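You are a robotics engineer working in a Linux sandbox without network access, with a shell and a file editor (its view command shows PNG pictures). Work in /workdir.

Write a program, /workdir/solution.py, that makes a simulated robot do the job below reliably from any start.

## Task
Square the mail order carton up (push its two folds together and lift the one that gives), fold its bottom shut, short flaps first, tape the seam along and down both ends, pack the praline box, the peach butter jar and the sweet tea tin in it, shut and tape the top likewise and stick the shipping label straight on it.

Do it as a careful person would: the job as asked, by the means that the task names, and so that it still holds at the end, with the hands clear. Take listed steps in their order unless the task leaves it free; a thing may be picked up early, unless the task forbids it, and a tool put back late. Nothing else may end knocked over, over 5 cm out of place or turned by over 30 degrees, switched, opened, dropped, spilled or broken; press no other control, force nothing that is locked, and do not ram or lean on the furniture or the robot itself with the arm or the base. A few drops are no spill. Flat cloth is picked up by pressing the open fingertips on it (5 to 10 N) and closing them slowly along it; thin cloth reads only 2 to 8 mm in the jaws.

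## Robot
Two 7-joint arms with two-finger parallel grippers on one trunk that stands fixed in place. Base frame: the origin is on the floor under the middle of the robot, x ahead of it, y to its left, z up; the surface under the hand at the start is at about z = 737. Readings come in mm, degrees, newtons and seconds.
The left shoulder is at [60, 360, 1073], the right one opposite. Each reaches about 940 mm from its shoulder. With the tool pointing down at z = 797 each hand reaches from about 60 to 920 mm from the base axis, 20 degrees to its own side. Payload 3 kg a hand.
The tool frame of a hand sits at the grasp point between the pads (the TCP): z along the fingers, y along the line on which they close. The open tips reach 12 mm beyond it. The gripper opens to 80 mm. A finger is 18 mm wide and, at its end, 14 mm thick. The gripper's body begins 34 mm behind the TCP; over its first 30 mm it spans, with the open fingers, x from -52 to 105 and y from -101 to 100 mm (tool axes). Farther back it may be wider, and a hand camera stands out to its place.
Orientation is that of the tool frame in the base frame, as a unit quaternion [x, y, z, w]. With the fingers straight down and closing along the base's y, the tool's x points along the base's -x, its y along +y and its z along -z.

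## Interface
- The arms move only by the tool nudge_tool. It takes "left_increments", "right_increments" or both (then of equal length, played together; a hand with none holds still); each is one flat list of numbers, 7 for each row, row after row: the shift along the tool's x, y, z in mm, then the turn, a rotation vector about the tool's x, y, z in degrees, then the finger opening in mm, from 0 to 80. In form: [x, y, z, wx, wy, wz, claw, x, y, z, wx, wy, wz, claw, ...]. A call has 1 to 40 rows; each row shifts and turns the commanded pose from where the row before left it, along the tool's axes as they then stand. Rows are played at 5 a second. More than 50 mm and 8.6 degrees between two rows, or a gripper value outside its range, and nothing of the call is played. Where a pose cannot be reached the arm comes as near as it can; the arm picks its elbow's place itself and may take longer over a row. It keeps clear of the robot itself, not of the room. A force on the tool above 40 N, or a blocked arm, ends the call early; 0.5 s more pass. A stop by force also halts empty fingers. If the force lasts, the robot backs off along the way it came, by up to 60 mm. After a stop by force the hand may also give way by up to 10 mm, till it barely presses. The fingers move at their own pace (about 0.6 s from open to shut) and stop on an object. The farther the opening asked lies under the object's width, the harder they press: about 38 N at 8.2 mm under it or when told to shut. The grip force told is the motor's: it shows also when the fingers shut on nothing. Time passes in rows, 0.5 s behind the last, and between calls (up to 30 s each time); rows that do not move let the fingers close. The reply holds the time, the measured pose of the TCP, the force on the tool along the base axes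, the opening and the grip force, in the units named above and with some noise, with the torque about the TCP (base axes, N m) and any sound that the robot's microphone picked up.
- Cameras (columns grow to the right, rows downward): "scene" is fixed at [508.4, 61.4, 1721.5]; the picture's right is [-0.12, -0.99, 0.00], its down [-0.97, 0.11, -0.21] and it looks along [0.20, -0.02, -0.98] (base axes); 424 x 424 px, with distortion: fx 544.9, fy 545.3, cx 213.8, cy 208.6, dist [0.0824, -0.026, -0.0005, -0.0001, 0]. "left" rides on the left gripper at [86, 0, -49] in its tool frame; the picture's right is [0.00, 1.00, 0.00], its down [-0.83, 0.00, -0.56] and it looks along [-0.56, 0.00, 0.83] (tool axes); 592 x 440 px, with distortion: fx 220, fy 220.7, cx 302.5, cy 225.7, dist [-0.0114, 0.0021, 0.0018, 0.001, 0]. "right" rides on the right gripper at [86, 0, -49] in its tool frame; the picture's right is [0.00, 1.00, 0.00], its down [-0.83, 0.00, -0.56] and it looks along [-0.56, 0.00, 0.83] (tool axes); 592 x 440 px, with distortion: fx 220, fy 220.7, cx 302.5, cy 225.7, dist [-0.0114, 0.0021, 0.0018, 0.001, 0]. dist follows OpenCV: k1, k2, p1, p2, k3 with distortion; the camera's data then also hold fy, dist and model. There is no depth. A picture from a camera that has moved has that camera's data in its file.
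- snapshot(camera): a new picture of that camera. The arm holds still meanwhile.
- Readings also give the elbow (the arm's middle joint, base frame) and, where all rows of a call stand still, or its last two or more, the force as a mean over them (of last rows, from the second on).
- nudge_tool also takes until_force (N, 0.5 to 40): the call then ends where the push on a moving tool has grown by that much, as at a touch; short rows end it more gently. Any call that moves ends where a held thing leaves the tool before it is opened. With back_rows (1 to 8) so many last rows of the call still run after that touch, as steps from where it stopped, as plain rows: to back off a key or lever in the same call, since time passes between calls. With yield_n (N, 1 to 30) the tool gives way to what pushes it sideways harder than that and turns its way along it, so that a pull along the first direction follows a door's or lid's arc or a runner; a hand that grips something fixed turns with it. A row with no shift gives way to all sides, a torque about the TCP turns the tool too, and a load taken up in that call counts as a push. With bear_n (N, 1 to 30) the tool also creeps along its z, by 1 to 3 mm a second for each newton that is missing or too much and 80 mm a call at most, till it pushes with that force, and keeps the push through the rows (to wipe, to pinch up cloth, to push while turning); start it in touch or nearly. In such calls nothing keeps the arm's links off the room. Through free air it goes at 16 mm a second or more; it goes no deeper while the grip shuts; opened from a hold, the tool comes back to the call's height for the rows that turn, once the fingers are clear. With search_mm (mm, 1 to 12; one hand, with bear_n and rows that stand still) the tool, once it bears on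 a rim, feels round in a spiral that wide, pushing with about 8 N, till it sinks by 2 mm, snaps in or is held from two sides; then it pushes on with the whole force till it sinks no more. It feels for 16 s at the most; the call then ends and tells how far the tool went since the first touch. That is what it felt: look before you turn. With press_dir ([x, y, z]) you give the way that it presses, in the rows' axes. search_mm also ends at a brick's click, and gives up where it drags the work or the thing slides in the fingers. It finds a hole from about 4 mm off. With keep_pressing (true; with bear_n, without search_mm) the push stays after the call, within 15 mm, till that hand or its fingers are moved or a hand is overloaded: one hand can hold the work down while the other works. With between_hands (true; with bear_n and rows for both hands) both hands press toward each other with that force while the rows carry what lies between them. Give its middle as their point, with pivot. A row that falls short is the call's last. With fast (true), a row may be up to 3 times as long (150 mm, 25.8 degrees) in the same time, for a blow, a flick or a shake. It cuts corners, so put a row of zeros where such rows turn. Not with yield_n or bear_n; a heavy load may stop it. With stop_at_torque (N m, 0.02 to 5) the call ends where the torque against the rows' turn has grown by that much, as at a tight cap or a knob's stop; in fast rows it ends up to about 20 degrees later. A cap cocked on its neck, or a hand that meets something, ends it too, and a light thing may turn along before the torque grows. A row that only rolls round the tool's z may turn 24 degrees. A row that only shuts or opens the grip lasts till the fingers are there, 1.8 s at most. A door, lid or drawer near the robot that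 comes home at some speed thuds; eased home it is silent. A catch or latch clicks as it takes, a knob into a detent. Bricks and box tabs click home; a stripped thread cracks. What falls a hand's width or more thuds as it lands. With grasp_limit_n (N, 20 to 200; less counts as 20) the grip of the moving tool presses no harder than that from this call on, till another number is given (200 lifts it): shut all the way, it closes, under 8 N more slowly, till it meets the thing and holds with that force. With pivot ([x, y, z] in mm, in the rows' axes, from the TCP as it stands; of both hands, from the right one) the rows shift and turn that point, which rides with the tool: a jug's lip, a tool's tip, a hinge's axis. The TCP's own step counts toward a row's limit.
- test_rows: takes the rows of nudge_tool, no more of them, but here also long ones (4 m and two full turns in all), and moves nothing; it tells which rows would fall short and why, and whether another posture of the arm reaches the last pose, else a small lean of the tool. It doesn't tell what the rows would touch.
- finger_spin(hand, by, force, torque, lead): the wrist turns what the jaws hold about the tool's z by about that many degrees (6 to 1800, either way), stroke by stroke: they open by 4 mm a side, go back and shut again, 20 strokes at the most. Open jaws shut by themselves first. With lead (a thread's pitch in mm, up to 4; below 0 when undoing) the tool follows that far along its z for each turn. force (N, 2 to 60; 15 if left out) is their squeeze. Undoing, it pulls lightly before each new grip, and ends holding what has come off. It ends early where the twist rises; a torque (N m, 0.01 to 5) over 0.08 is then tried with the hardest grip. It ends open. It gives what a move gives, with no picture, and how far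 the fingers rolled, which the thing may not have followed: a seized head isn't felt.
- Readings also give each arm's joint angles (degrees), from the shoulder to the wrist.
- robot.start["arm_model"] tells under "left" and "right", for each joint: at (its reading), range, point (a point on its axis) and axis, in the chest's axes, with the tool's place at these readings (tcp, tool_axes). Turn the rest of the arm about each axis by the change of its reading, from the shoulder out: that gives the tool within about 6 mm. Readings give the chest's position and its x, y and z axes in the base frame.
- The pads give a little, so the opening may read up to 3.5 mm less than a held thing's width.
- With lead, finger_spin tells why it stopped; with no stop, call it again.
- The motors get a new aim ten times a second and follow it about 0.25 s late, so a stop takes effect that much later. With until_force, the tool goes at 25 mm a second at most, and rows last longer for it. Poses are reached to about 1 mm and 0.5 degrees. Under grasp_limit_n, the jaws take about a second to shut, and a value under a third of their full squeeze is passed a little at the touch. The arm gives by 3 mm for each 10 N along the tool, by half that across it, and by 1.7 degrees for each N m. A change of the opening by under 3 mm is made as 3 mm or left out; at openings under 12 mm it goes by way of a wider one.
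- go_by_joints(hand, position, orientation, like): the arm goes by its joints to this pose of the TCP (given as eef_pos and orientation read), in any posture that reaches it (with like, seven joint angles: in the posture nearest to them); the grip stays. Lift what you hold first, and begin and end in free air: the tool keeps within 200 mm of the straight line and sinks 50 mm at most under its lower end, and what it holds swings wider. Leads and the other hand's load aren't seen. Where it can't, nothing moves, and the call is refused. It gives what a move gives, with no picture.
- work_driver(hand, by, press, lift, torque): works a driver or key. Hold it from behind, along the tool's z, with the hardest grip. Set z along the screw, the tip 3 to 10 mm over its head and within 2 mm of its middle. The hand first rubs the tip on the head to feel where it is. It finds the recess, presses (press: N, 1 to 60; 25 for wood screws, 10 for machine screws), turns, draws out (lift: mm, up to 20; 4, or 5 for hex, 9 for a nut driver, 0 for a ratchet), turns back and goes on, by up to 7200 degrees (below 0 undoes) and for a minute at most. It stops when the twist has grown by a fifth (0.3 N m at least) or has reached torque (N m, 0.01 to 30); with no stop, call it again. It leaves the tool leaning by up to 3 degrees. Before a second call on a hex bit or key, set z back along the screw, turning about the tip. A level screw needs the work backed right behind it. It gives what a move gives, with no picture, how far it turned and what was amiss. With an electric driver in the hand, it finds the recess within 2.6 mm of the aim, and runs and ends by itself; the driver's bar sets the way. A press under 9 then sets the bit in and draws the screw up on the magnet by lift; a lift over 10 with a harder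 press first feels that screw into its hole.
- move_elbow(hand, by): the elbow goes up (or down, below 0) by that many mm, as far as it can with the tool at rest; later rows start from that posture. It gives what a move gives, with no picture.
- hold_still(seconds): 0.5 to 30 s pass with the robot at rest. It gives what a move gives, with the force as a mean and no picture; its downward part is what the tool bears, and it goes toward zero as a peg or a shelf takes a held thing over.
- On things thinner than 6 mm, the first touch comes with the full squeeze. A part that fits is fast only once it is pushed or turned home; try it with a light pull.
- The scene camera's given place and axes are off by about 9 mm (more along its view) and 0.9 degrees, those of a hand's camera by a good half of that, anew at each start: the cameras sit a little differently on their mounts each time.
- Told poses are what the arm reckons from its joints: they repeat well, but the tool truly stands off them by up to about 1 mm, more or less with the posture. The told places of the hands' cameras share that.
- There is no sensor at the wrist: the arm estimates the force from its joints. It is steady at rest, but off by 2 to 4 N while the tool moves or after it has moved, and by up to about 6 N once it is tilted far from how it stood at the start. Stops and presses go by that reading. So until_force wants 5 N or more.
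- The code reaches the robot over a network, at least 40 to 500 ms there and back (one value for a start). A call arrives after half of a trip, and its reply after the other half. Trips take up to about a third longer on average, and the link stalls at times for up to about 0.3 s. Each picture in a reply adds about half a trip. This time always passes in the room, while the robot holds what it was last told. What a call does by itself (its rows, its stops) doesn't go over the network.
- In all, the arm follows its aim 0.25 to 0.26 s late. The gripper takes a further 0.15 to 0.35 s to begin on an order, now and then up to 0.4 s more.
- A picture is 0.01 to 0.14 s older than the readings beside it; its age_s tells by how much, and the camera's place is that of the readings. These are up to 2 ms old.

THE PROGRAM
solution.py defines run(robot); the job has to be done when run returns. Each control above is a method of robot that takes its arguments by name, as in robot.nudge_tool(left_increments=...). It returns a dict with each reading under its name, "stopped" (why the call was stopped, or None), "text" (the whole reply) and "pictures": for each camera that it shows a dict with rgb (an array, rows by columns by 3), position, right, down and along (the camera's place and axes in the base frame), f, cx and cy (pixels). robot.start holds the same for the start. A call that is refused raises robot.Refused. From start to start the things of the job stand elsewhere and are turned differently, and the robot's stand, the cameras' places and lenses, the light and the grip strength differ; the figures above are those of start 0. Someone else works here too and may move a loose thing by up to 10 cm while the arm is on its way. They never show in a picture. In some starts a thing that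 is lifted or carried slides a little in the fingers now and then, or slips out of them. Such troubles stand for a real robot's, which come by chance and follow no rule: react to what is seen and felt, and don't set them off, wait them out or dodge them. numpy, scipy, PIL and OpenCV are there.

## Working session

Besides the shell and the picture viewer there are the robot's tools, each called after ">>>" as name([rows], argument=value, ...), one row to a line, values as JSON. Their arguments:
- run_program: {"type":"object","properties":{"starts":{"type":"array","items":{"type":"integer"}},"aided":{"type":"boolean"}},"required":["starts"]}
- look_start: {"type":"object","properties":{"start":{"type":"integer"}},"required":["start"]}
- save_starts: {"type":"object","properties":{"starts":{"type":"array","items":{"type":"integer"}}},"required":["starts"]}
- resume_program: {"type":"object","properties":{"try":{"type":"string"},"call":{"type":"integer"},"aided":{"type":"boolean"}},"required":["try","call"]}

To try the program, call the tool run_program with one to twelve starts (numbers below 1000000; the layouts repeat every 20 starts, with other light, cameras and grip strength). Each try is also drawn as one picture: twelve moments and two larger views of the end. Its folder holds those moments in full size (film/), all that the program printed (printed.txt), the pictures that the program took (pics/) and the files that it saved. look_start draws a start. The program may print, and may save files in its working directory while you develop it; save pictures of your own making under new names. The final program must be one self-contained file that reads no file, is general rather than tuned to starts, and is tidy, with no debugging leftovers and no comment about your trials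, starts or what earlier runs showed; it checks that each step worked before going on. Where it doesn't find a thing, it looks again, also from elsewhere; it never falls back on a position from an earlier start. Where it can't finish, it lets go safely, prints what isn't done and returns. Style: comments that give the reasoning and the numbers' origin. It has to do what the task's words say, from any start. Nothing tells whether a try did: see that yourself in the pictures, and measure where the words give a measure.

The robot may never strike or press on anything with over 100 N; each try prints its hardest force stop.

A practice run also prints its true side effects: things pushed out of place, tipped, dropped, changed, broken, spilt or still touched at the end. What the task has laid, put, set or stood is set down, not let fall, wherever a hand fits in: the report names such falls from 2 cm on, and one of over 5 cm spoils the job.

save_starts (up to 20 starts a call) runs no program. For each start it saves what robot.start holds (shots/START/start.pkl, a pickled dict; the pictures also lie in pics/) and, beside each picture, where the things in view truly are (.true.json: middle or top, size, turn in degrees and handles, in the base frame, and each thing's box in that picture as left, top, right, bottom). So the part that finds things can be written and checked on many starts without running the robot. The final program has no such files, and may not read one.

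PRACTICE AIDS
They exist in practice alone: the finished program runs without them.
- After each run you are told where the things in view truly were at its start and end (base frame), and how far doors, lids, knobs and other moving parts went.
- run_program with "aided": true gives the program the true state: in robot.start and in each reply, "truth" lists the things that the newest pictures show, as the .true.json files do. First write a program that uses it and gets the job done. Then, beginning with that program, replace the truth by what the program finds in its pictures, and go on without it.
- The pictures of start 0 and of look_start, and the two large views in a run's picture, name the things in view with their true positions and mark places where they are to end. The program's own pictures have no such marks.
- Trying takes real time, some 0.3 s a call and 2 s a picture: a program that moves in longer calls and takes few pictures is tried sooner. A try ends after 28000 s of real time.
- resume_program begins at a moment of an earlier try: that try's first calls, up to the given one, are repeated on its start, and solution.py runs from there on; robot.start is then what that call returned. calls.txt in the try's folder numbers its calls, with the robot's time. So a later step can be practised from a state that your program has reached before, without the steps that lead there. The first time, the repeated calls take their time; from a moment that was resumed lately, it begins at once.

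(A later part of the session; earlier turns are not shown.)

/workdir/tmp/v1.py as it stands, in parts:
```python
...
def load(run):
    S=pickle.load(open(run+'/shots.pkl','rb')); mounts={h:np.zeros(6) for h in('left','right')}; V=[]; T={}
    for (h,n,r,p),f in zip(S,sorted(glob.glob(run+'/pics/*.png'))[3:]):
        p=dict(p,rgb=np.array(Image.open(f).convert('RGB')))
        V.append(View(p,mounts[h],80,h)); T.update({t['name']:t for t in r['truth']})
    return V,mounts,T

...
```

```bash
cd /workdir && sed -n '/STAGE 2/,$p' runs/108_start211/log.txt | grep -v "WAY 3 25" | grep -B12 -A3 "slipped out" | cut -c1-190 | head -30; sed -n '/STAGE 2/,$p' runs/108_start211/log.txt | grep -E "==" | uniq -c | cut -c1-130; sed -n '/STAGE 2/,$p' runs/108_start207/log.txt | grep -E "==|!!" | uniq -c | cut -c1-130
```

```text
#569 seek:1174 ho t961 l[0,0,0]F[2,1,1]w80 r[0,0,0]F[0,-2,-2]w80 w2 b[0 -0 0 0] t[? -0 ? 0] in[636,30,817] y-93 
#571 seek:1174 nu t964 l[1,0,0]F[1,0,1]w80 r[0,0,0]F[0,-1,-2]w80 w2 b[0 -0 0 0] t[? -0 ? 0] in[636,30,817] y-93 
#572 seek:1174 ho t965 l[1,0,0]F[1,0,0]w80 r[0,0,0]F[0,-1,-2]w80 w2 b[0 -0 0 0] t[? -0 ? 0] in[636,30,817] y-93 
#574 seek:1174 nu t967 l[-1,0,0]F[0,0,0]w80 r[0,0,0]F[-1,-1,0]w80 w2 b[0 -0 ? 0] t[? -0 ? 0] in[636,30,817] y-93 
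#575 seek:1174 ho t968 l[-1,0,0]F[0,1,0]w80 r[0,0,0]F[-1,-1,0]w80 w2 b[0 -0 ? 0] t[? -0 ? 0] in[636,30,817] y-93 
  FIT tin [103, 104, 105] [650.7, 255.4, 744.0] 8.7 s0.58 err[0.3, 0.5] 1.3 tilt0 0.9s
#578 travel:1396 nu t972 l[0,0,0]F[2,1,1]w80 r[0,0,0]F[-2,0,0]w80 w2 b[0 -0 0 0] t[? -0 ? 0] in[636,30,817] y-93 
#580 travel:1396 nu t975 l[0,0,0]F[0,2,0]w80 r[0,0,0]F[0,0,0]w80 w2 b[0 -0 0 0] t[? -0 ? 0] in[636,30,817] y-93 
#583 travel:1396 nu t978 l[1,0,0]F[1,2,0]w67 r[0,0,0]F[0,-1,0]w80 w2 b[0 -0 0 0] t[0 ? 0 ?] in[636,30,817] y-93 
#584 close_on:1424 nu t986 l[1,0,0]F[0,2,2]w67 r[0,0,0]F[0,-1,-1]w80 w2 b[0 -0 0 0] t[0 ? 0 ?] in[636,30,817] y-93 
#585 close_on:1425 nu t988 l[1,0,0]F[-1,2,2]w51 r[0,0,0]F[0,-1,-1]w80 w2 b[0 -0 0 0] t[0 ? 0 ?] in[636,30,817] y-93 
#586  nu t990 l[-2,18,-21]F[2,1,1]w46 r[0,0,0]F[-1,-1,0]w80 w2 b[0 -0 0 0] t[0 ? 0 ?] in[636,30,817] y-93 {'stopped': 'stopped in row 5 (left hand): the held thing left the tool; the command
== TROUBLE Trouble('it has slipped out of the left hand') ['TEST:2548', 'move:330', 'call:297']
#587 back_off:1232 nu t991 l[0,0,0]F[1,1,0]w11 r[0,0,0]F[0,-1,-1]w80 w2 b[0 -0 0 0] t[0 ? 0 ?] in[636,30,817] y-93 
#588 back_off:1232 nu t993 l[0,0,0]F[1,1,0]w25 r[0,0,0]F[0,-1,-1]w80 w2 b[0 -0 0 0] t[0 ? 0 ?] in[636,30,817] y-93 
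#589 back_off:1235 nu t994 l[0,0,0]F[2,1,1]w25 r[0,0,0]F[0,-2,-1]w80 w2 b[0 -0 0 0] t[0 ? 0 ?] in[636,30,817] y-93 
      1 == STAGE 2 TEST call 80
      1 == LAID sweet tea tin True
      1 == WAY 1 40.0 [-0.5, 2.5, -9.7] 65
      1 == TROUBLE Trouble('the fallen sweet tea tin cannot be gripped') ['TEST:2559', 'recover_good:1267', 'stand_up:1314', 'take
      1 == WAY 2 25.0 [-1.4, 6.9, -7.1] 47
      1 == LAID sweet tea tin True
     18 == WAY 3 25.0 [-1.3, 7.0, -7.1] 47
     19 == WAY 3 25.0 [-1.5, 8.5, -5.0] 47
      3 == WAY 3 25.0 [-0.9, 4.9, -8.7] 47
     12 == WAY 3 34.0 [0.0, 0.0, -10.0] 65
     13 == WAY 3 34.0 [0.0, 0.0, -10.0] 47
     15 == WAY 3 34.0 [0.0, 0.0, -10.0] 65
     14 == WAY 3 34.0 [0.8, -4.2, -9.1] 47
     13 == WAY 3 34.0 [4.2, 0.8, -9.1] 65
     14 == WAY 3 34.0 [-0.8, 4.2, -9.1] 47
     15 == WAY 3 34.0 [-4.2, -0.8, -9.1] 65
     14 == WAY 3 34.0 [1.2, -6.6, -7.4] 47
     13 == WAY 3 34.0 [6.6, 1.2, -7.4] 65
     14 == WAY 3 34.0 [-1.2, 6.6, -7.4] 47
      7 == WAY 3 34.0 [8.1, 1.5, -5.7] 65
     12 == WAY 3 34.0 [-1.5, 8.1, -5.7] 47
     13 == WAY 3 34.0 [0.0, 0.0, -10.0] 65
     14 == WAY 3 34.0 [0.0, 0.0, -10.0] 47
     15 == WAY 3 34.0 [0.0, 0.0, -10.0] 65
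     12 == WAY 3 34.0 [3.8, 1.8, -9.1] 65
     13 == WAY 3 34.0 [-1.8, 3.8, -9.1] 47
     15 == WAY 3 34.0 [-3.8, -1.8, -9.1] 65
     11 == WAY 3 34.0 [6.1, 2.9, -7.4] 65
     13 == WAY 3 34.0 [-2.9, 6.1, -7.4] 47
      6 == WAY 3 34.0 [7.4, 3.5, -5.7] 65
     15 == WAY 3 34.0 [0.0, 0.0, -10.0] 47
     14 == WAY 3 34.0 [0.0, 0.0, -10.0] 65
     14 == WAY 3 34.0 [0.0, 0.0, -10.0] 47
     15 == WAY 3 34.0 [0.0, 0.0, -10.0] 65
     15 == WAY 3 34.0 [-0.4, -4.2, -9.1] 47
     14 == WAY 3 34.0 [4.2, -0.4, -9.1] 65
     14 == WAY 3 34.0 [0.4, 4.2, -9.1] 47
     15 == WAY 3 34.0 [-4.2, 0.4, -9.1] 65
     14 == WAY 3 34.0 [-0.6, -6.7, -7.4] 47
     13 == WAY 3 34.0 [6.7, -0.6, -7.4] 65
     14 == WAY 3 34.0 [0.6, 6.7, -7.4] 47
      7 == WAY 3 34.0 [8.2, -0.7, -5.7] 65
     12 == WAY 3 34.0 [0.7, 8.2, -5.7] 47
     12 == WAY 3 34.0 [0.0, 0.0, -10.0] 65
     13 == WAY 3 34.0 [0.0, 0.0, -10.0] 47
     15 == WAY 3 34.0 [0.0, 0.0, -10.0] 65
     14 == WAY 3 34.0 [0.8, -4.2, -9.1] 47
     13 == WAY 3 34.0 [4.2, 0.8, -9.1] 65
     14 == WAY 3 34.0 [-0.8, 4.2, -9.1] 47
     15 == WAY 3 34.0 [-4.2, -0.8, -9.1] 65
     13 == WAY 3 34.0 [1.2, -6.6, -7.4] 47
     13 == WAY 3 34.0 [6.6, 1.2, -7.4] 65
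     14 == WAY 3 34.0 [-1.2, 6.6, -7.4] 47
      4 == WAY 3 34.0 [1.5, -8.1, -5.7] 47
      7 == WAY 3 34.0 [8.1, 1.5, -5.7] 65
     12 == WAY 3 34.0 [-1.5, 8.1, -5.7] 47
     13 == WAY 3 34.0 [0.0, 0.0, -10.0] 65
     14 == WAY 3 34.0 [0.0, 0.0, -10.0] 47
     15 == WAY 3 34.0 [0.0, 0.0, -10.0] 65
     12 == WAY 3 34.0 [3.8, 1.8, -9.1] 65
     15 == WAY 3 34.0 [-3.8, -1.8, -9.1] 65
     11 == WAY 3 34.0 [6.1, 2.9, -7.4] 65
      6 == WAY 3 34.0 [7.4, 3.5, -5.7] 65
     15 == WAY 3 34.0 [0.0, 0.0, -10.0] 47
     14 == WAY 3 34.0 [0.0, 0.0, -10.0] 65
     14 == WAY 3 34.0 [0.0, 0.0, -10.0] 47
     15 == WAY 3 34.0 [0.0, 0.0, -10.0] 65
     15 == WAY 3 34.0 [-0.4, -4.2, -9.1] 47
     14 == WAY 3 34.0 [4.2, -0.4, -9.1] 65
     14 == WAY 3 34.0 [0.4, 4.2, -9.1] 47
     15 == WAY 3 34.0 [-4.2, 0.4, -9.1] 65
     13 == WAY 3 34.0 [-0.6, -6.7, -7.4] 47
     12 == WAY 3 34.0 [6.7, -0.6, -7.4] 65
     13 == WAY 3 34.0 [0.6, 6.7, -7.4] 47
      7 == WAY 3 34.0 [8.2, -0.7, -5.7] 65
     12 == WAY 3 34.0 [0.7, 8.2, -5.7] 47
     12 == WAY 3 34.0 [0.0, 0.0, -10.0] 65
     13 == WAY 3 34.0 [0.0, 0.0, -10.0] 47
     15 == WAY 3 34.0 [0.0, 0.0, -10.0] 65
     14 == WAY 3 34.0 [0.8, -4.2, -9.1] 47
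     13 == WAY 3 34.0 [4.2, 0.8, -9.1] 65
     14 == WAY 3 34.0 [-0.8, 4.2, -9.1] 47
     15 == WAY 3 34.0 [-4.2, -0.8, -9.1] 65
     11 == WAY 3 34.0 [1.2, -6.6, -7.4] 47
     13 == WAY 3 34.0 [6.6, 1.2, -7.4] 65
     14 == WAY 3 34.0 [-1.2, 6.6, -7.4] 47
      4 == WAY 3 34.0 [1.5, -8.1, -5.7] 47
      7 == WAY 3 34.0 [8.1, 1.5, -5.7] 65
     12 == WAY 3 34.0 [-1.5, 8.1, -5.7] 47
     13 == WAY 3 34.0 [0.0, 0.0, -10.0] 65
     14 == WAY 3 34.0 [0.0, 0.0, -10.0] 47
     15 == WAY 3 34.0 [0.0, 0.0, -10.0] 65
     11 == WAY 3 34.0 [3.8, 1.8, -9.1] 65
     13 == WAY 3 34.0 [-1.8, 3.8, -9.1] 47
     15 == WAY 3 34.0 [-3.8, -1.8, -9.1] 65
     10 == WAY 3 34.0 [6.1, 2.9, -7.4] 65
     13 == WAY 3 34.0 [-2.9, 6.1, -7.4] 47
      7 == WAY 3 34.0 [7.4, 3.5, -5.7] 65
     10 == WAY 3 34.0 [-3.5, 7.4, -5.7] 47
     14 == WAY 3 34.0 [0.0, 0.0, -10.0] 47
     14 == WAY 3 34.0 [0.0, 0.0, -10.0] 65
     14 == WAY 3 34.0 [0.0, 0.0, -10.0] 47
     14 == WAY 3 34.0 [0.0, 0.0, -10.0] 65
     14 == WAY 3 34.0 [-0.4, -4.2, -9.1] 47
     14 == WAY 3 34.0 [4.2, -0.4, -9.1] 65
     14 == WAY 3 34.0 [0.4, 4.2, -9.1] 47
     14 == WAY 3 34.0 [-4.2, 0.4, -9.1] 65
     12 == WAY 3 34.0 [-0.6, -6.7, -7.4] 47
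     13 == WAY 3 34.0 [6.7, -0.6, -7.4] 65
     14 == WAY 3 34.0 [0.6, 6.7, -7.4] 47
      7 == WAY 3 34.0 [8.2, -0.7, -5.7] 65
     12 == WAY 3 34.0 [0.7, 8.2, -5.7] 47
      1 == WAY 3 40.0 [-0.5, 2.5, -9.7] 65
      1 == WAY 1 40.0 [-0.5, 2.5, -9.7] 65
      1 == TROUBLE Trouble('the fallen sweet tea tin cannot be gripped') ['TEST:2559', 'recover_good:1267', 'stand_up:1314', 'take
      1 == WAY 4 25.0 [-1.2, 7.0, -7.1] 47
      1 == WAY 2 25.0 [-1.2, 7.0, -7.1] 47
      1 == LAID sweet tea tin True
      1 == WAY 5 25.0 [-1.2, 7.0, -7.1] 47
      1 == WAY 3 25.0 [-1.2, 7.0, -7.1] 47
      1 == WAY 5 25.0 [-1.2, 7.0, -7.1] 47
      1 == WAY 3 25.0 [-1.2, 7.0, -7.1] 47
      1 == WAY 5 25.0 [-1.2, 7.0, -7.1] 47
      1 == WAY 3 25.0 [-1.2, 7.0, -7.1] 47
      1 == WAY 5 25.0 [-1.2, 7.0, -7.1] 47
      1 == WAY 3 25.0 [-1.2, 7.0, -7.1] 47
      1 == WAY 5 25.0 [-1.2, 7.0, -7.1] 47
      1 == WAY 3 25.0 [-1.2, 7.0, -7.1] 47
      1 == WAY 5 25.0 [-1.2, 7.0, -7.1] 47
      1 == WAY 3 25.0 [-1.2, 7.0, -7.1] 47
      1 == WAY 5 25.0 [-1.2, 7.0, -7.1] 47
      1 == WAY 3 25.0 [-1.2, 7.0, -7.1] 47
      1 == WAY 5 25.0 [-1.2, 7.0, -7.1] 47
      1 == WAY 3 25.0 [-1.2, 7.0, -7.1] 47
      1 == WAY 5 25.0 [-1.2, 7.0, -7.1] 47
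      1 == WAY 3 25.0 [-1.2, 7.0, -7.1] 47
      1 == WAY 5 25.0 [-1.2, 7.0, -7.1] 47
      1 == WAY 3 25.0 [-1.2, 7.0, -7.1] 47
      1 == WAY 5 25.0 [-1.2, 7.0, -7.1] 47
      1 == WAY 3 25.0 [-1.2, 7.0, -7.1] 47
      1 == WAY 5 25.0 [-1.2, 7.0, -7.1] 47
      1 == WAY 3 25.0 [-1.2, 7.0, -7.1] 47
      1 == WAY 5 25.0 [-1.2, 7.0, -7.1] 47
      1 == WAY 3 25.0 [-1.2, 7.0, -7.1] 47
      1 == WAY 5 25.0 [-1.2, 7.0, -7.1] 47
      1 == WAY 3 25.0 [-1.2, 7.0, -7.1] 47
      1 == WAY 5 25.0 [-1.2, 7.0, -7.1] 47
      1 == WAY 3 25.0 [-1.2, 7.0, -7.1] 47
      1 == WAY 5 25.0 [-1.2, 7.0, -7.1] 47
      1 == WAY 3 25.0 [-1.2, 7.0, -7.1] 47
      1 == WAY 5 25.0 [-1.2, 7.0, -7.1] 47
      1 == WAY 3 25.0 [-1.2, 7.0, -7.1] 47
      1 == WAY 5 25.0 [-1.2, 7.0, -7.1] 47
      1 == WAY 3 25.0 [-1.2, 7.0, -7.1] 47
      1 == WAY 5 25.0 [-1.2, 7.0, -7.1] 47
      1 == WAY 3 25.0 [-1.2, 7.0, -7.1] 47
      1 == WAY 5 25.0 [-1.4, 8.5, -5.0] 47
      1 == WAY 3 25.0 [-1.4, 8.5, -5.0] 47
      1 == WAY 5 25.0 [-1.4, 8.5, -5.0] 47
      1 == WAY 3 25.0 [-1.4, 8.5, -5.0] 47
      1 == WAY 5 25.0 [-1.4, 8.5, -5.0] 47
      1 == WAY 3 25.0 [-1.4, 8.5, -5.0] 47
      1 == WAY 5 25.0 [-1.4, 8.5, -5.0] 47
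      1 == WAY 3 25.0 [-1.4, 8.5, -5.0] 47
      1 == WAY 5 25.0 [-1.4, 8.5, -5.0] 47
      1 == WAY 3 25.0 [-1.4, 8.5, -5.0] 47
      1 == WAY 5 25.0 [-1.4, 8.5, -5.0] 47
      1 == WAY 3 25.0 [-1.4, 8.5, -5.0] 47
      1 == WAY 5 25.0 [-1.4, 8.5, -5.0] 47
      1 == WAY 3 25.0 [-1.4, 8.5, -5.0] 47
      1 == WAY 5 25.0 [-1.4, 8.5, -5.0] 47
      1 == WAY 3 25.0 [-1.4, 8.5, -5.0] 47
      1 == WAY 5 25.0 [-1.4, 8.5, -5.0] 47
      1 == WAY 3 25.0 [-1.4, 8.5, -5.0] 47
      1 == WAY 5 25.0 [-1.4, 8.5, -5.0] 47
      1 == WAY 3 25.0 [-1.4, 8.5, -5.0] 47
      1 == WAY 5 25.0 [-1.4, 8.5, -5.0] 47
      1 == WAY 3 25.0 [-1.4, 8.5, -5.0] 47
      1 == WAY 5 25.0 [-1.4, 8.5, -5.0] 47
      1 == WAY 3 25.0 [-1.4, 8.5, -5.0] 47
      1 == WAY 5 25.0 [-1.4, 8.5, -5.0] 47
      1 == WAY 3 25.0 [-1.4, 8.5, -5.0] 47
      1 == WAY 5 25.0 [-1.4, 8.5, -5.0] 47
      1 == WAY 3 25.0 [-1.4, 8.5, -5.0] 47
      1 == WAY 5 25.0 [-1.4, 8.5, -5.0] 47
      1 == WAY 3 25.0 [-1.4, 8.5, -5.0] 47
      1 == WAY 5 25.0 [-1.4, 8.5, -5.0] 47
      1 == WAY 3 25.0 [-1.4, 8.5, -5.0] 47
      1 == WAY 5 25.0 [-1.4, 8.5, -5.0] 47
      1 == WAY 3 25.0 [-1.4, 8.5, -5.0] 47
      1 == WAY 5 25.0 [-1.4, 8.5, -5.0] 47
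      1 == WAY 3 25.0 [-1.4, 8.5, -5.0] 47
      1 == WAY 5 25.0 [-1.4, 8.5, -5.0] 47
      1 == WAY 3 25.0 [-1.4, 8.5, -5.0] 47
      1 == WAY 5 25.0 [-0.8, 4.9, -8.7] 47
      1 == WAY 3 25.0 [-0.8, 4.9, -8.7] 47
      1 == WAY 5 25.0 [-0.8, 4.9, -8.7] 47
      1 == WAY 3 25.0 [-0.8, 4.9, -8.7] 47
      1 == WAY 5 25.0 [-0.8, 4.9, -8.7] 47
      1 == WAY 3 25.0 [-0.8, 4.9, -8.7] 47
      1 == WAY 5 34.0 [0.0, 0.0, -10.0] 65
      1 == WAY 3 34.0 [0.0, 0.0, -10.0] 65
      1 == WAY 5 34.0 [0.0, 0.0, -10.0] 65
      1 == WAY 3 34.0 [0.0, 0.0, -10.0] 65
      1 == WAY 5 34.0 [0.0, 0.0, -10.0] 65
      1 == WAY 3 34.0 [0.0, 0.0, -10.0] 65
      1 == WAY 5 34.0 [0.0, 0.0, -10.0] 65
      1 == WAY 3 34.0 [0.0, 0.0, -10.0] 65
      1 == WAY 5 34.0 [0.0, 0.0, -10.0] 65
      1 == WAY 3 34.0 [0.0, 0.0, -10.0] 65
      1 == WAY 5 34.0 [0.0, 0.0, -10.0] 65
      1 == WAY 3 34.0 [0.0, 0.0, -10.0] 65
      1 == WAY 5 34.0 [0.0, 0.0, -10.0] 65
      1 == WAY 3 34.0 [0.0, 0.0, -10.0] 65
      1 == WAY 5 34.0 [0.0, 0.0, -10.0] 65
      1 == WAY 3 34.0 [0.0, 0.0, -10.0] 65
      1 == WAY 5 34.0 [0.0, 0.0, -10.0] 65
      1 == WAY 3 34.0 [0.0, 0.0, -10.0] 65
      1 == WAY 5 34.0 [0.0, 0.0, -10.0] 65
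      1 == WAY 3 34.0 [0.0, 0.0, -10.0] 65
      1 == WAY 5 34.0 [0.0, 0.0, -10.0] 47
      1 == WAY 3 34.0 [0.0, 0.0, -10.0] 47
      1 == WAY 5 34.0 [0.0, 0.0, -10.0] 47
      1 == WAY 3 34.0 [0.0, 0.0, -10.0] 47
      1 == WAY 5 34.0 [0.0, 0.0, -10.0] 47
      1 == WAY 3 34.0 [0.0, 0.0, -10.0] 47
      1 == WAY 5 34.0 [0.0, 0.0, -10.0] 47
      1 == WAY 3 34.0 [0.0, 0.0, -10.0] 47
      1 == WAY 5 34.0 [0.0, 0.0, -10.0] 47
      1 == WAY 3 34.0 [0.0, 0.0, -10.0] 47
      1 == WAY 5 34.0 [0.0, 0.0, -10.0] 47
      1 == WAY 3 34.0 [0.0, 0.0, -10.0] 47
      1 == WAY 5 34.0 [0.0, 0.0, -10.0] 47
      1 == WAY 3 34.0 [0.0, 0.0, -10.0] 47
      1 == WAY 5 34.0 [0.0, 0.0, -10.0] 47
      1 == WAY 3 34.0 [0.0, 0.0, -10.0] 47
      1 == WAY 5 34.0 [0.0, 0.0, -10.0] 47
      1 == WAY 3 34.0 [0.0, 0.0, -10.0] 47
      1 == WAY 5 34.0 [0.0, 0.0, -10.0] 47
      1 == WAY 3 34.0 [0.0, 0.0, -10.0] 47
      1 == WAY 5 34.0 [0.0, 0.0, -10.0] 47
      1 == WAY 3 34.0 [0.0, 0.0, -10.0] 47
      1 == WAY 5 34.0 [0.0, 0.0, -10.0] 47
      1 == WAY 3 34.0 [0.0, 0.0, -10.0] 47
      1 == WAY 5 34.0 [0.0, 0.0, -10.0] 65
      1 == WAY 3 34.0 [0.0, 0.0, -10.0] 65
      1 == WAY 5 34.0 [0.0, 0.0, -10.0] 65
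      1 == WAY 3 34.0 [0.0, 0.0, -10.0] 65
      1 == WAY 5 34.0 [0.0, 0.0, -10.0] 65
      1 == WAY 3 34.0 [0.0, 0.0, -10.0] 65
      1 == WAY 5 34.0 [0.0, 0.0, -10.0] 65
      1 == WAY 3 34.0 [0.0, 0.0, -10.0] 65
      1 == WAY 5 34.0 [0.0, 0.0, -10.0] 65
      1 == WAY 3 34.0 [0.0, 0.0, -10.0] 65
      1 == WAY 5 34.0 [0.0, 0.0, -10.0] 65
      1 == WAY 3 34.0 [0.0, 0.0, -10.0] 65
      1 == WAY 5 34.0 [0.0, 0.0, -10.0] 65
      1 == WAY 3 34.0 [0.0, 0.0, -10.0] 65
      1 == WAY 5 34.0 [0.0, 0.0, -10.0] 65
      1 == WAY 3 34.0 [0.0, 0.0, -10.0] 65
      1 == WAY 5 34.0 [0.0, 0.0, -10.0] 65
      1 == WAY 3 34.0 [0.0, 0.0, -10.0] 65
      1 == WAY 5 34.0 [0.0, 0.0, -10.0] 65
      1 == WAY 3 34.0 [0.0, 0.0, -10.0] 65
      1 == WAY 5 34.0 [0.0, 0.0, -10.0] 65
      1 == WAY 3 34.0 [0.0, 0.0, -10.0] 65
      1 == WAY 5 34.0 [0.0, 0.0, -10.0] 65
      1 == WAY 3 34.0 [0.0, 0.0, -10.0] 65
      1 == WAY 5 34.0 [0.0, 0.0, -10.0] 65
      1 == WAY 3 34.0 [0.0, 0.0, -10.0] 65
      1 == WAY 5 34.0 [0.0, 0.0, -10.0] 65
      1 == WAY 3 34.0 [0.0, 0.0, -10.0] 65
      1 == WAY 5 34.0 [0.7, -4.2, -9.1] 47
      1 == WAY 3 34.0 [0.7, -4.2, -9.1] 47
      1 == WAY 5 34.0 [0.7, -4.2, -9.1] 47
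      1 == WAY 3 34.0 [0.7, -4.2, -9.1] 47
      1 == WAY 5 34.0 [0.7, -4.2, -9.1] 47
      1 == WAY 3 34.0 [0.7, -4.2, -9.1] 47
      1 == WAY 5 34.0 [0.7, -4.2, -9.1] 47
      1 == WAY 3 34.0 [0.7, -4.2, -9.1] 47
      1 == WAY 5 34.0 [0.7, -4.2, -9.1] 47
      1 == WAY 3 34.0 [0.7, -4.2, -9.1] 47
      1 == WAY 5 34.0 [0.7, -4.2, -9.1] 47
      1 == WAY 3 34.0 [0.7, -4.2, -9.1] 47
      1 == WAY 5 34.0 [0.7, -4.2, -9.1] 47
      1 == WAY 3 34.0 [0.7, -4.2, -9.1] 47
      1 == WAY 5 34.0 [0.7, -4.2, -9.1] 47
      1 == WAY 3 34.0 [0.7, -4.2, -9.1] 47
      1 == WAY 5 34.0 [0.7, -4.2, -9.1] 47
      1 == WAY 3 34.0 [0.7, -4.2, -9.1] 47
      1 == WAY 5 34.0 [0.7, -4.2, -9.1] 47
      1 == WAY 3 34.0 [0.7, -4.2, -9.1] 47
      1 == WAY 5 34.0 [0.7, -4.2, -9.1] 47
      1 == WAY 3 34.0 [0.7, -4.2, -9.1] 47
      1 == WAY 5 34.0 [0.7, -4.2, -9.1] 47
      1 == WAY 3 34.0 [0.7, -4.2, -9.1] 47
      1 == WAY 5 34.0 [0.7, -4.2, -9.1] 47
      1 == WAY 3 34.0 [0.7, -4.2, -9.1] 47
      1 == WAY 5 34.0 [4.2, 0.7, -9.1] 65
      1 == WAY 3 34.0 [4.2, 0.7, -9.1] 65
      1 == WAY 5 34.0 [4.2, 0.7, -9.1] 65
      1 == WAY 3 34.0 [4.2, 0.7, -9.1] 65
      1 == WAY 5 34.0 [4.2, 0.7, -9.1] 65
< truncated lines 320-11564 >
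...5
      1 == WAY 7 34.0 [0.0, 0.0, -10.0] 65
      1 == WAY 5 34.0 [0.0, 0.0, -10.0] 65
      1 == WAY 3 34.0 [0.0, 0.0, -10.0] 65
      1 == WAY 7 34.0 [0.0, 0.0, -10.0] 65
      1 == WAY 5 34.0 [0.0, 0.0, -10.0] 65
      1 == WAY 3 34.0 [0.0, 0.0, -10.0] 65
      1 == WAY 7 34.0 [0.0, 0.0, -10.0] 47
      1 == WAY 5 34.0 [0.0, 0.0, -10.0] 47
      1 == WAY 3 34.0 [0.0, 0.0, -10.0] 47
      1 == WAY 7 34.0 [0.0, 0.0, -10.0] 47
      1 == WAY 5 34.0 [0.0, 0.0, -10.0] 47
      1 == WAY 3 34.0 [0.0, 0.0, -10.0] 47
      1 == WAY 7 34.0 [0.0, 0.0, -10.0] 47
      1 == WAY 5 34.0 [0.0, 0.0, -10.0] 47
      1 == WAY 3 34.0 [0.0, 0.0, -10.0] 47
      1 == WAY 7 34.0 [0.0, 0.0, -10.0] 47
      1 == WAY 5 34.0 [0.0, 0.0, -10.0] 47
      1 == WAY 3 34.0 [0.0, 0.0, -10.0] 47
      1 == WAY 7 34.0 [0.0, 0.0, -10.0] 47
      1 == WAY 5 34.0 [0.0, 0.0, -10.0] 47
      1 == WAY 3 34.0 [0.0, 0.0, -10.0] 47
      1 == WAY 7 34.0 [0.0, 0.0, -10.0] 47
      1 == WAY 5 34.0 [0.0, 0.0, -10.0] 47
      1 == WAY 3 34.0 [0.0, 0.0, -10.0] 47
      1 == WAY 7 34.0 [0.0, 0.0, -10.0] 47
      1 == WAY 5 34.0 [0.0, 0.0, -10.0] 47
      1 == WAY 3 34.0 [0.0, 0.0, -10.0] 47
      1 == WAY 7 34.0 [0.0, 0.0, -10.0] 47
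      1 == WAY 5 34.0 [0.0, 0.0, -10.0] 47
      1 == WAY 3 34.0 [0.0, 0.0, -10.0] 47
      1 == WAY 7 34.0 [0.0, 0.0, -10.0] 47
      1 == WAY 5 34.0 [0.0, 0.0, -10.0] 47
      1 == WAY 3 34.0 [0.0, 0.0, -10.0] 47
      1 == WAY 7 34.0 [0.0, 0.0, -10.0] 47
      1 == WAY 5 34.0 [0.0, 0.0, -10.0] 47
      1 == WAY 3 34.0 [0.0, 0.0, -10.0] 47
      1 == WAY 7 34.0 [0.0, 0.0, -10.0] 47
      1 == WAY 5 34.0 [0.0, 0.0, -10.0] 47
      1 == WAY 3 34.0 [0.0, 0.0, -10.0] 47
      1 == WAY 7 34.0 [0.0, 0.0, -10.0] 47
      1 == WAY 5 34.0 [0.0, 0.0, -10.0] 47
      1 == WAY 3 34.0 [0.0, 0.0, -10.0] 47
      1 == WAY 7 34.0 [0.0, 0.0, -10.0] 47
      1 == WAY 5 34.0 [0.0, 0.0, -10.0] 47
      1 == WAY 3 34.0 [0.0, 0.0, -10.0] 47
      1 == WAY 7 34.0 [0.0, 0.0, -10.0] 65
      1 == WAY 5 34.0 [0.0, 0.0, -10.0] 65
      1 == WAY 3 34.0 [0.0, 0.0, -10.0] 65
      1 == WAY 7 34.0 [0.0, 0.0, -10.0] 65
      1 == WAY 5 34.0 [0.0, 0.0, -10.0] 65
      1 == WAY 3 34.0 [0.0, 0.0, -10.0] 65
      1 == WAY 7 34.0 [0.0, 0.0, -10.0] 65
      1 == WAY 5 34.0 [0.0, 0.0, -10.0] 65
      1 == WAY 3 34.0 [0.0, 0.0, -10.0] 65
      1 == WAY 7 34.0 [0.0, 0.0, -10.0] 65
      1 == WAY 5 34.0 [0.0, 0.0, -10.0] 65
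      1 == WAY 3 34.0 [0.0, 0.0, -10.0] 65
      1 == WAY 7 34.0 [0.0, 0.0, -10.0] 65
      1 == WAY 5 34.0 [0.0, 0.0, -10.0] 65
      1 == WAY 3 34.0 [0.0, 0.0, -10.0] 65
      1 == WAY 7 34.0 [0.0, 0.0, -10.0] 65
      1 == WAY 5 34.0 [0.0, 0.0, -10.0] 65
      1 == WAY 3 34.0 [0.0, 0.0, -10.0] 65
      1 == WAY 7 34.0 [0.0, 0.0, -10.0] 65
      1 == WAY 5 34.0 [0.0, 0.0, -10.0] 65
      1 == WAY 3 34.0 [0.0, 0.0, -10.0] 65
      1 == WAY 7 34.0 [0.0, 0.0, -10.0] 65
      1 == WAY 5 34.0 [0.0, 0.0, -10.0] 65
      1 == WAY 3 34.0 [0.0, 0.0, -10.0] 65
      1 == WAY 7 34.0 [0.0, 0.0, -10.0] 65
      1 == WAY 5 34.0 [0.0, 0.0, -10.0] 65
      1 == WAY 3 34.0 [0.0, 0.0, -10.0] 65
      1 == WAY 7 34.0 [0.0, 0.0, -10.0] 65
      1 == WAY 5 34.0 [0.0, 0.0, -10.0] 65
      1 == WAY 3 34.0 [0.0, 0.0, -10.0] 65
      1 == WAY 7 34.0 [0.0, 0.0, -10.0] 65
      1 == WAY 5 34.0 [0.0, 0.0, -10.0] 65
      1 == WAY 3 34.0 [0.0, 0.0, -10.0] 65
      1 == WAY 7 34.0 [0.0, 0.0, -10.0] 65
      1 == WAY 5 34.0 [0.0, 0.0, -10.0] 65
      1 == WAY 3 34.0 [0.0, 0.0, -10.0] 65
      1 == WAY 7 34.0 [-3.9, 1.6, -9.1] 47
      1 == WAY 5 34.0 [-3.9, 1.6, -9.1] 47
      1 == WAY 3 34.0 [-3.9, 1.6, -9.1] 47
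      1 == WAY 7 34.0 [-3.9, 1.6, -9.1] 47
      1 == WAY 5 34.0 [-3.9, 1.6, -9.1] 47
      1 == WAY 3 34.0 [-3.9, 1.6, -9.1] 47
      1 == WAY 7 34.0 [-3.9, 1.6, -9.1] 47
      1 == WAY 5 34.0 [-3.9, 1.6, -9.1] 47
      1 == WAY 3 34.0 [-3.9, 1.6, -9.1] 47
      1 == WAY 7 34.0 [-3.9, 1.6, -9.1] 47
      1 == WAY 5 34.0 [-3.9, 1.6, -9.1] 47
      1 == WAY 3 34.0 [-3.9, 1.6, -9.1] 47
      1 == WAY 7 34.0 [-3.9, 1.6, -9.1] 47
      1 == WAY 5 34.0 [-3.9, 1.6, -9.1] 47
      1 == WAY 3 34.0 [-3.9, 1.6, -9.1] 47
      1 == WAY 7 34.0 [-3.9, 1.6, -9.1] 47
      1 == WAY 5 34.0 [-3.9, 1.6, -9.1] 47
      1 == WAY 3 34.0 [-3.9, 1.6, -9.1] 47
      1 == WAY 7 34.0 [-3.9, 1.6, -9.1] 47
      1 == WAY 5 34.0 [-3.9, 1.6, -9.1] 47
      1 == WAY 3 34.0 [-3.9, 1.6, -9.1] 47
      1 == WAY 7 34.0 [-3.9, 1.6, -9.1] 47
      1 == WAY 5 34.0 [-3.9, 1.6, -9.1] 47
      1 == WAY 3 34.0 [-3.9, 1.6, -9.1] 47
      1 == WAY 7 34.0 [-3.9, 1.6, -9.1] 47
      1 == WAY 5 34.0 [-3.9, 1.6, -9.1] 47
      1 == WAY 3 34.0 [-3.9, 1.6, -9.1] 47
      1 == WAY 7 34.0 [-1.6, -3.9, -9.1] 65
      1 == WAY 5 34.0 [-1.6, -3.9, -9.1] 65
      1 == WAY 3 34.0 [-1.6, -3.9, -9.1] 65
      1 == WAY 7 34.0 [-1.6, -3.9, -9.1] 65
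      1 == WAY 5 34.0 [-1.6, -3.9, -9.1] 65
      1 == WAY 3 34.0 [-1.6, -3.9, -9.1] 65
      1 == WAY 7 34.0 [-1.6, -3.9, -9.1] 65
      1 == WAY 5 34.0 [-1.6, -3.9, -9.1] 65
      1 == WAY 3 34.0 [-1.6, -3.9, -9.1] 65
      1 == WAY 7 34.0 [-1.6, -3.9, -9.1] 65
      1 == WAY 5 34.0 [-1.6, -3.9, -9.1] 65
      1 == WAY 3 34.0 [-1.6, -3.9, -9.1] 65
      1 == WAY 7 34.0 [-1.6, -3.9, -9.1] 65
      1 == WAY 5 34.0 [-1.6, -3.9, -9.1] 65
      1 == WAY 3 34.0 [-1.6, -3.9, -9.1] 65
      1 == WAY 7 34.0 [-1.6, -3.9, -9.1] 65
      1 == WAY 5 34.0 [-1.6, -3.9, -9.1] 65
      1 == WAY 3 34.0 [-1.6, -3.9, -9.1] 65
      1 == WAY 7 34.0 [-1.6, -3.9, -9.1] 65
      1 == WAY 5 34.0 [-1.6, -3.9, -9.1] 65
      1 == WAY 3 34.0 [-1.6, -3.9, -9.1] 65
      1 == WAY 7 34.0 [-1.6, -3.9, -9.1] 65
      1 == WAY 5 34.0 [-1.6, -3.9, -9.1] 65
      1 == WAY 3 34.0 [-1.6, -3.9, -9.1] 65
      1 == WAY 7 34.0 [-1.6, -3.9, -9.1] 65
      1 == WAY 5 34.0 [-1.6, -3.9, -9.1] 65
      1 == WAY 3 34.0 [-1.6, -3.9, -9.1] 65
      1 == WAY 7 34.0 [-1.6, -3.9, -9.1] 65
      1 == WAY 5 34.0 [-1.6, -3.9, -9.1] 65
      1 == WAY 3 34.0 [-1.6, -3.9, -9.1] 65
      1 == WAY 7 34.0 [3.9, -1.6, -9.1] 47
      1 == WAY 5 34.0 [3.9, -1.6, -9.1] 47
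      1 == WAY 3 34.0 [3.9, -1.6, -9.1] 47
      1 == WAY 7 34.0 [3.9, -1.6, -9.1] 47
      1 == WAY 5 34.0 [3.9, -1.6, -9.1] 47
      1 == WAY 3 34.0 [3.9, -1.6, -9.1] 47
      1 == WAY 7 34.0 [3.9, -1.6, -9.1] 47
      1 == WAY 5 34.0 [3.9, -1.6, -9.1] 47
      1 == WAY 3 34.0 [3.9, -1.6, -9.1] 47
      1 == WAY 7 34.0 [3.9, -1.6, -9.1] 47
      1 == WAY 5 34.0 [3.9, -1.6, -9.1] 47
      1 == WAY 3 34.0 [3.9, -1.6, -9.1] 47
      1 == WAY 7 34.0 [3.9, -1.6, -9.1] 47
      1 == WAY 5 34.0 [3.9, -1.6, -9.1] 47
      1 == WAY 3 34.0 [3.9, -1.6, -9.1] 47
      1 == WAY 7 34.0 [3.9, -1.6, -9.1] 47
      1 == WAY 5 34.0 [3.9, -1.6, -9.1] 47
      1 == WAY 3 34.0 [3.9, -1.6, -9.1] 47
      1 == WAY 7 34.0 [3.9, -1.6, -9.1] 47
      1 == WAY 5 34.0 [3.9, -1.6, -9.1] 47
      1 == WAY 3 34.0 [3.9, -1.6, -9.1] 47
      1 == WAY 7 34.0 [3.9, -1.6, -9.1] 47
      1 == WAY 5 34.0 [3.9, -1.6, -9.1] 47
      1 == WAY 3 34.0 [3.9, -1.6, -9.1] 47
      1 == WAY 7 34.0 [3.9, -1.6, -9.1] 47
      1 == WAY 5 34.0 [3.9, -1.6, -9.1] 47
      1 == WAY 3 34.0 [3.9, -1.6, -9.1] 47
      1 == WAY 7 34.0 [3.9, -1.6, -9.1] 47
      1 == WAY 5 34.0 [3.9, -1.6, -9.1] 47
      1 == WAY 3 34.0 [3.9, -1.6, -9.1] 47
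      1 == WAY 7 34.0 [3.9, -1.6, -9.1] 47
      1 == WAY 5 34.0 [3.9, -1.6, -9.1] 47
      1 == WAY 3 34.0 [3.9, -1.6, -9.1] 47
      1 == WAY 7 34.0 [3.9, -1.6, -9.1] 47
      1 == WAY 5 34.0 [3.9, -1.6, -9.1] 47
      1 == WAY 3 34.0 [3.9, -1.6, -9.1] 47
      1 == WAY 7 34.0 [3.9, -1.6, -9.1] 47
      1 == WAY 5 34.0 [3.9, -1.6, -9.1] 47
      1 == WAY 3 34.0 [3.9, -1.6, -9.1] 47
      1 == WAY 7 34.0 [1.6, 3.9, -9.1] 65
      1 == WAY 5 34.0 [1.6, 3.9, -9.1] 65
      1 == WAY 3 34.0 [1.6, 3.9, -9.1] 65
      1 == WAY 7 34.0 [1.6, 3.9, -9.1] 65
      1 == WAY 5 34.0 [1.6, 3.9, -9.1] 65
      1 == WAY 3 34.0 [1.6, 3.9, -9.1] 65
      1 == WAY 7 34.0 [1.6, 3.9, -9.1] 65
      1 == WAY 5 34.0 [1.6, 3.9, -9.1] 65
      1 == WAY 3 34.0 [1.6, 3.9, -9.1] 65
      1 == WAY 7 34.0 [1.6, 3.9, -9.1] 65
      1 == WAY 5 34.0 [1.6, 3.9, -9.1] 65
      1 == WAY 3 34.0 [1.6, 3.9, -9.1] 65
      1 == WAY 7 34.0 [1.6, 3.9, -9.1] 65
      1 == WAY 5 34.0 [1.6, 3.9, -9.1] 65
      1 == WAY 3 34.0 [1.6, 3.9, -9.1] 65
      1 == WAY 7 34.0 [1.6, 3.9, -9.1] 65
      1 == WAY 5 34.0 [1.6, 3.9, -9.1] 65
      1 == WAY 3 34.0 [1.6, 3.9, -9.1] 65
      1 == WAY 7 34.0 [1.6, 3.9, -9.1] 65
      1 == WAY 5 34.0 [1.6, 3.9, -9.1] 65
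      1 == WAY 3 34.0 [1.6, 3.9, -9.1] 65
      1 == WAY 7 34.0 [1.6, 3.9, -9.1] 65
      1 == WAY 5 34.0 [1.6, 3.9, -9.1] 65
      1 == WAY 3 34.0 [1.6, 3.9, -9.1] 65
      1 == WAY 7 34.0 [1.6, 3.9, -9.1] 65
      1 == WAY 5 34.0 [1.6, 3.9, -9.1] 65
      1 == WAY 3 34.0 [1.6, 3.9, -9.1] 65
      1 == WAY 7 34.0 [1.6, 3.9, -9.1] 65
      1 == WAY 5 34.0 [1.6, 3.9, -9.1] 65
      1 == WAY 3 34.0 [1.6, 3.9, -9.1] 65
      1 == WAY 7 34.0 [1.6, 3.9, -9.1] 65
      1 == WAY 5 34.0 [1.6, 3.9, -9.1] 65
      1 == WAY 3 34.0 [1.6, 3.9, -9.1] 65
      1 == WAY 7 34.0 [1.6, 3.9, -9.1] 65
      1 == WAY 5 34.0 [1.6, 3.9, -9.1] 65
      1 == WAY 3 34.0 [1.6, 3.9, -9.1] 65
      1 == WAY 7 34.0 [-6.2, 2.6, -7.4] 47
      1 == WAY 5 34.0 [-6.2, 2.6, -7.4] 47
      1 == WAY 3 34.0 [-6.2, 2.6, -7.4] 47
      1 == WAY 7 34.0 [-6.2, 2.6, -7.4] 47
      1 == WAY 5 34.0 [-6.2, 2.6, -7.4] 47
      1 == WAY 3 34.0 [-6.2, 2.6, -7.4] 47
      1 == WAY 7 34.0 [-6.2, 2.6, -7.4] 47
      1 == WAY 5 34.0 [-6.2, 2.6, -7.4] 47
      1 == WAY 3 34.0 [-6.2, 2.6, -7.4] 47
      1 == WAY 7 34.0 [-6.2, 2.6, -7.4] 47
      1 == WAY 5 34.0 [-6.2, 2.6, -7.4] 47
      1 == WAY 3 34.0 [-6.2, 2.6, -7.4] 47
      1 == WAY 7 34.0 [6.2, -2.6, -7.4] 47
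      1 == WAY 5 34.0 [6.2, -2.6, -7.4] 47
      1 == WAY 3 34.0 [6.2, -2.6, -7.4] 47
      1 == WAY 7 34.0 [6.2, -2.6, -7.4] 47
      1 == WAY 5 34.0 [6.2, -2.6, -7.4] 47
      1 == WAY 3 34.0 [6.2, -2.6, -7.4] 47
      1 == WAY 7 34.0 [6.2, -2.6, -7.4] 47
      1 == WAY 5 34.0 [6.2, -2.6, -7.4] 47
      1 == WAY 3 34.0 [6.2, -2.6, -7.4] 47
      1 == WAY 7 34.0 [6.2, -2.6, -7.4] 47
      1 == WAY 5 34.0 [6.2, -2.6, -7.4] 47
      1 == WAY 3 34.0 [6.2, -2.6, -7.4] 47
      1 == WAY 7 34.0 [6.2, -2.6, -7.4] 47
      1 == WAY 5 34.0 [6.2, -2.6, -7.4] 47
      1 == WAY 3 34.0 [6.2, -2.6, -7.4] 47
      1 == WAY 7 34.0 [6.2, -2.6, -7.4] 47
      1 == WAY 5 34.0 [6.2, -2.6, -7.4] 47
      1 == WAY 3 34.0 [6.2, -2.6, -7.4] 47
      1 == WAY 7 34.0 [6.2, -2.6, -7.4] 47
      1 == WAY 5 34.0 [6.2, -2.6, -7.4] 47
      1 == WAY 3 34.0 [6.2, -2.6, -7.4] 47
      1 == WAY 7 34.0 [6.2, -2.6, -7.4] 47
      1 == WAY 5 34.0 [6.2, -2.6, -7.4] 47
      1 == WAY 3 34.0 [6.2, -2.6, -7.4] 47
      1 == WAY 7 34.0 [6.2, -2.6, -7.4] 47
      1 == WAY 5 34.0 [6.2, -2.6, -7.4] 47
      1 == WAY 3 34.0 [6.2, -2.6, -7.4] 47
      1 == WAY 7 34.0 [6.2, -2.6, -7.4] 47
      1 == WAY 5 34.0 [6.2, -2.6, -7.4] 47
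      1 == WAY 3 34.0 [6.2, -2.6, -7.4] 47
      1 == WAY 7 34.0 [6.2, -2.6, -7.4] 47
      1 == WAY 5 34.0 [6.2, -2.6, -7.4] 47
      1 == WAY 3 34.0 [6.2, -2.6, -7.4] 47
      1 == WAY 7 34.0 [6.2, -2.6, -7.4] 47
      1 == WAY 5 34.0 [6.2, -2.6, -7.4] 47
      1 == WAY 3 34.0 [6.2, -2.6, -7.4] 47
      1 == WAY 7 34.0 [2.6, 6.2, -7.4] 65
      1 == WAY 5 34.0 [2.6, 6.2, -7.4] 65
      1 == WAY 3 34.0 [2.6, 6.2, -7.4] 65
      1 == WAY 7 34.0 [2.6, 6.2, -7.4] 65
      1 == WAY 5 34.0 [2.6, 6.2, -7.4] 65
      1 == WAY 3 34.0 [2.6, 6.2, -7.4] 65
      1 == WAY 7 34.0 [2.6, 6.2, -7.4] 65
      1 == WAY 5 34.0 [2.6, 6.2, -7.4] 65
      1 == WAY 3 34.0 [2.6, 6.2, -7.4] 65
      1 == WAY 7 34.0 [2.6, 6.2, -7.4] 65
      1 == WAY 5 34.0 [2.6, 6.2, -7.4] 65
      1 == WAY 3 34.0 [2.6, 6.2, -7.4] 65
      1 == WAY 7 34.0 [2.6, 6.2, -7.4] 65
      1 == WAY 5 34.0 [2.6, 6.2, -7.4] 65
      1 == WAY 3 34.0 [2.6, 6.2, -7.4] 65
      1 == WAY 7 34.0 [2.6, 6.2, -7.4] 65
      1 == WAY 5 34.0 [2.6, 6.2, -7.4] 65
      1 == WAY 3 34.0 [2.6, 6.2, -7.4] 65
      1 == WAY 7 34.0 [2.6, 6.2, -7.4] 65
      1 == WAY 5 34.0 [2.6, 6.2, -7.4] 65
      1 == WAY 3 34.0 [2.6, 6.2, -7.4] 65
      1 == WAY 7 34.0 [2.6, 6.2, -7.4] 65
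      1 == WAY 5 34.0 [2.6, 6.2, -7.4] 65
      1 == WAY 3 34.0 [2.6, 6.2, -7.4] 65
      1 == WAY 7 34.0 [7.5, -3.2, -5.7] 47
      1 == WAY 5 34.0 [7.5, -3.2, -5.7] 47
      1 == WAY 3 34.0 [7.5, -3.2, -5.7] 47
      1 == WAY 7 34.0 [7.5, -3.2, -5.7] 47
      1 == WAY 5 34.0 [7.5, -3.2, -5.7] 47
      1 == WAY 3 34.0 [7.5, -3.2, -5.7] 47
      1 == WAY 7 34.0 [7.5, -3.2, -5.7] 47
      1 == WAY 5 34.0 [7.5, -3.2, -5.7] 47
      1 == WAY 3 34.0 [7.5, -3.2, -5.7] 47
      1 == WAY 7 34.0 [7.5, -3.2, -5.7] 47
      1 == WAY 5 34.0 [7.5, -3.2, -5.7] 47
      1 == WAY 3 34.0 [7.5, -3.2, -5.7] 47
      1 == WAY 7 34.0 [7.5, -3.2, -5.7] 47
      1 == WAY 5 34.0 [7.5, -3.2, -5.7] 47
      1 == WAY 3 34.0 [7.5, -3.2, -5.7] 47
      1 == WAY 7 34.0 [7.5, -3.2, -5.7] 47
      1 == WAY 5 34.0 [7.5, -3.2, -5.7] 47
      1 == WAY 3 34.0 [7.5, -3.2, -5.7] 47
      1 == WAY 7 34.0 [7.5, -3.2, -5.7] 47
      1 == WAY 5 34.0 [7.5, -3.2, -5.7] 47
      1 == WAY 3 34.0 [7.5, -3.2, -5.7] 47
      1 == WAY 7 34.0 [7.5, -3.2, -5.7] 47
      1 == WAY 5 34.0 [7.5, -3.2, -5.7] 47
      1 == WAY 3 34.0 [7.5, -3.2, -5.7] 47
      1 == WAY 7 34.0 [7.5, -3.2, -5.7] 47
      1 == WAY 5 34.0 [7.5, -3.2, -5.7] 47
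      1 == WAY 3 34.0 [7.5, -3.2, -5.7] 47
      1 == WAY 7 34.0 [7.5, -3.2, -5.7] 47
      1 == WAY 5 34.0 [7.5, -3.2, -5.7] 47
      1 == WAY 3 34.0 [7.5, -3.2, -5.7] 47
      1 == WAY 7 34.0 [7.5, -3.2, -5.7] 47
      1 == WAY 5 34.0 [7.5, -3.2, -5.7] 47
      1 == WAY 3 34.0 [7.5, -3.2, -5.7] 47
      1 == WAY 7 34.0 [7.5, -3.2, -5.7] 47
      1 == WAY 5 34.0 [7.5, -3.2, -5.7] 47
      1 == WAY 3 34.0 [7.5, -3.2, -5.7] 47
      1 == WAY 7 34.0 [3.2, 7.5, -5.7] 65
      1 == WAY 5 34.0 [3.2, 7.5, -5.7] 65
      1 == WAY 3 34.0 [3.2, 7.5, -5.7] 65
      1 == WAY 7 34.0 [3.2, 7.5, -5.7] 65
      1 == WAY 5 34.0 [3.2, 7.5, -5.7] 65
      1 == WAY 3 34.0 [3.2, 7.5, -5.7] 65
      1 == WAY 7 34.0 [3.2, 7.5, -5.7] 65
      1 == WAY 5 34.0 [3.2, 7.5, -5.7] 65
      1 == WAY 3 34.0 [3.2, 7.5, -5.7] 65
      1 == WAY 7 34.0 [3.2, 7.5, -5.7] 65
      1 == WAY 5 34.0 [3.2, 7.5, -5.7] 65
      1 == WAY 3 34.0 [3.2, 7.5, -5.7] 65
      1 == WAY 7 34.0 [3.2, 7.5, -5.7] 65
      1 == WAY 5 34.0 [3.2, 7.5, -5.7] 65
      1 == WAY 3 34.0 [3.2, 7.5, -5.7] 65
      1 == WAY 7 34.0 [3.2, 7.5, -5.7] 65
      1 == WAY 5 34.0 [3.2, 7.5, -5.7] 65
      1 == WAY 3 34.0 [3.2, 7.5, -5.7] 65
      1 == WAY 7 34.0 [3.2, 7.5, -5.7] 65
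      1 == WAY 5 34.0 [3.2, 7.5, -5.7] 65
      1 == WAY 3 34.0 [3.2, 7.5, -5.7] 65
      1 == WAY 7 40.0 [-0.4, -2.6, -9.7] 47
      1 == WAY 5 40.0 [-0.4, -2.6, -9.7] 47
      1 == WAY 3 40.0 [-0.4, -2.6, -9.7] 47
      1 == WAY 1 40.0 [-0.4, -2.6, -9.7] 47
      1 == TROUBLE Trouble('the fallen sweet tea tin cannot be gripped') ['TEST:2559', 'recover_good:1267', 'stand_up:1314', 'take
      1 == GAVE UP test
```

```bash
cd /workdir && export OMP_NUM_THREADS=1 && python - <<'E' | head -12
import pickle,numpy as np
d=pickle.load(open('runs/108_start207/dev.pkl','rb')); last=None
for n,where,name,r in d['hist']:
    for t in r.get('truth',[]):
        if t['name']=='shipping label':
            c=np.array(t['centre'])
            if last is not None and np.linalg.norm(c-last)>0.9: print(n,where,c,t['yaw'],r.get('left_eef_pos'),r.get('left_orientation'))
            last=c
E
grep -n "^def hand_points" -A32 prog/*.py | cut -d- -f3- ; grep -n "^def label_feeder" -A16 prog/35_things.py
```

```text
63 back_off:1235 [768. 355. 811.] -79.0 [598.7, 346.8, 832.8] [0.914, -0.132, -0.379, -0.056]
64 back_off:1236 [769. 355. 811.] -79.0 [598.5, 346.9, 957.0] [0.914, -0.132, -0.378, -0.056]
prog/20_arms.py:33:def hand_points(pose):
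    return pose.p + np.vstack([HAND_BODY, finger_points(pose.opening)]) @ pose.R.T


def reach_left(hand, pose):
    """How far the arm is from being stretched. By the arm model the wrist's centre lies 210 mm
    behind the TCP and 88 mm off the tool's axis, and 719 mm from the shoulder at most."""
    arm, z = pose.backed(210).p - SHOULDER * [1, hand, 1], pose.R[:, 2]
    return 719 - np.linalg.norm(arm - 88 * unit(arm - z * (arm @ z)))


def wrist_roll(hand, pose):
    """About how far the last joint is from the middle of its range (163 degrees either way),
    where the camera points outward and back."""
    arm = pose.backed(210).p - SHOULDER * [1, hand, 1]
    return wrap(hand * np.degrees(np.arctan2(pose.R[1, 0], pose.R[0, 0]) - np.arctan2(arm[1], arm[0])) - 125)


def ease(hand, pose, solids):
    """The least margin of a pose: clear of the solids, and within reach and the wrist's range.
    The last two are rough estimates and count half."""
    margin = min(reach_left(hand, pose), 163 - abs(wrist_roll(hand, pose))) / 2
    return min(margin, clearance(hand_points(pose), solids)) if margin > 0 else margin


def rolling_over(hand, start, end):
    """A path on which the wrist rolls within its range, even if the other way round is shorter."""
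    middle = start.toward(end, 0.5)
    astray = (wrist_roll(hand, start) + wrist_roll(hand, end)) / 2 - wrist_roll(hand, middle)
    return [start, middle._replace(R=turn(UP, hand * astray) @ middle.R), end]


def tip_at(point, R, opening=0, edge=0):
```

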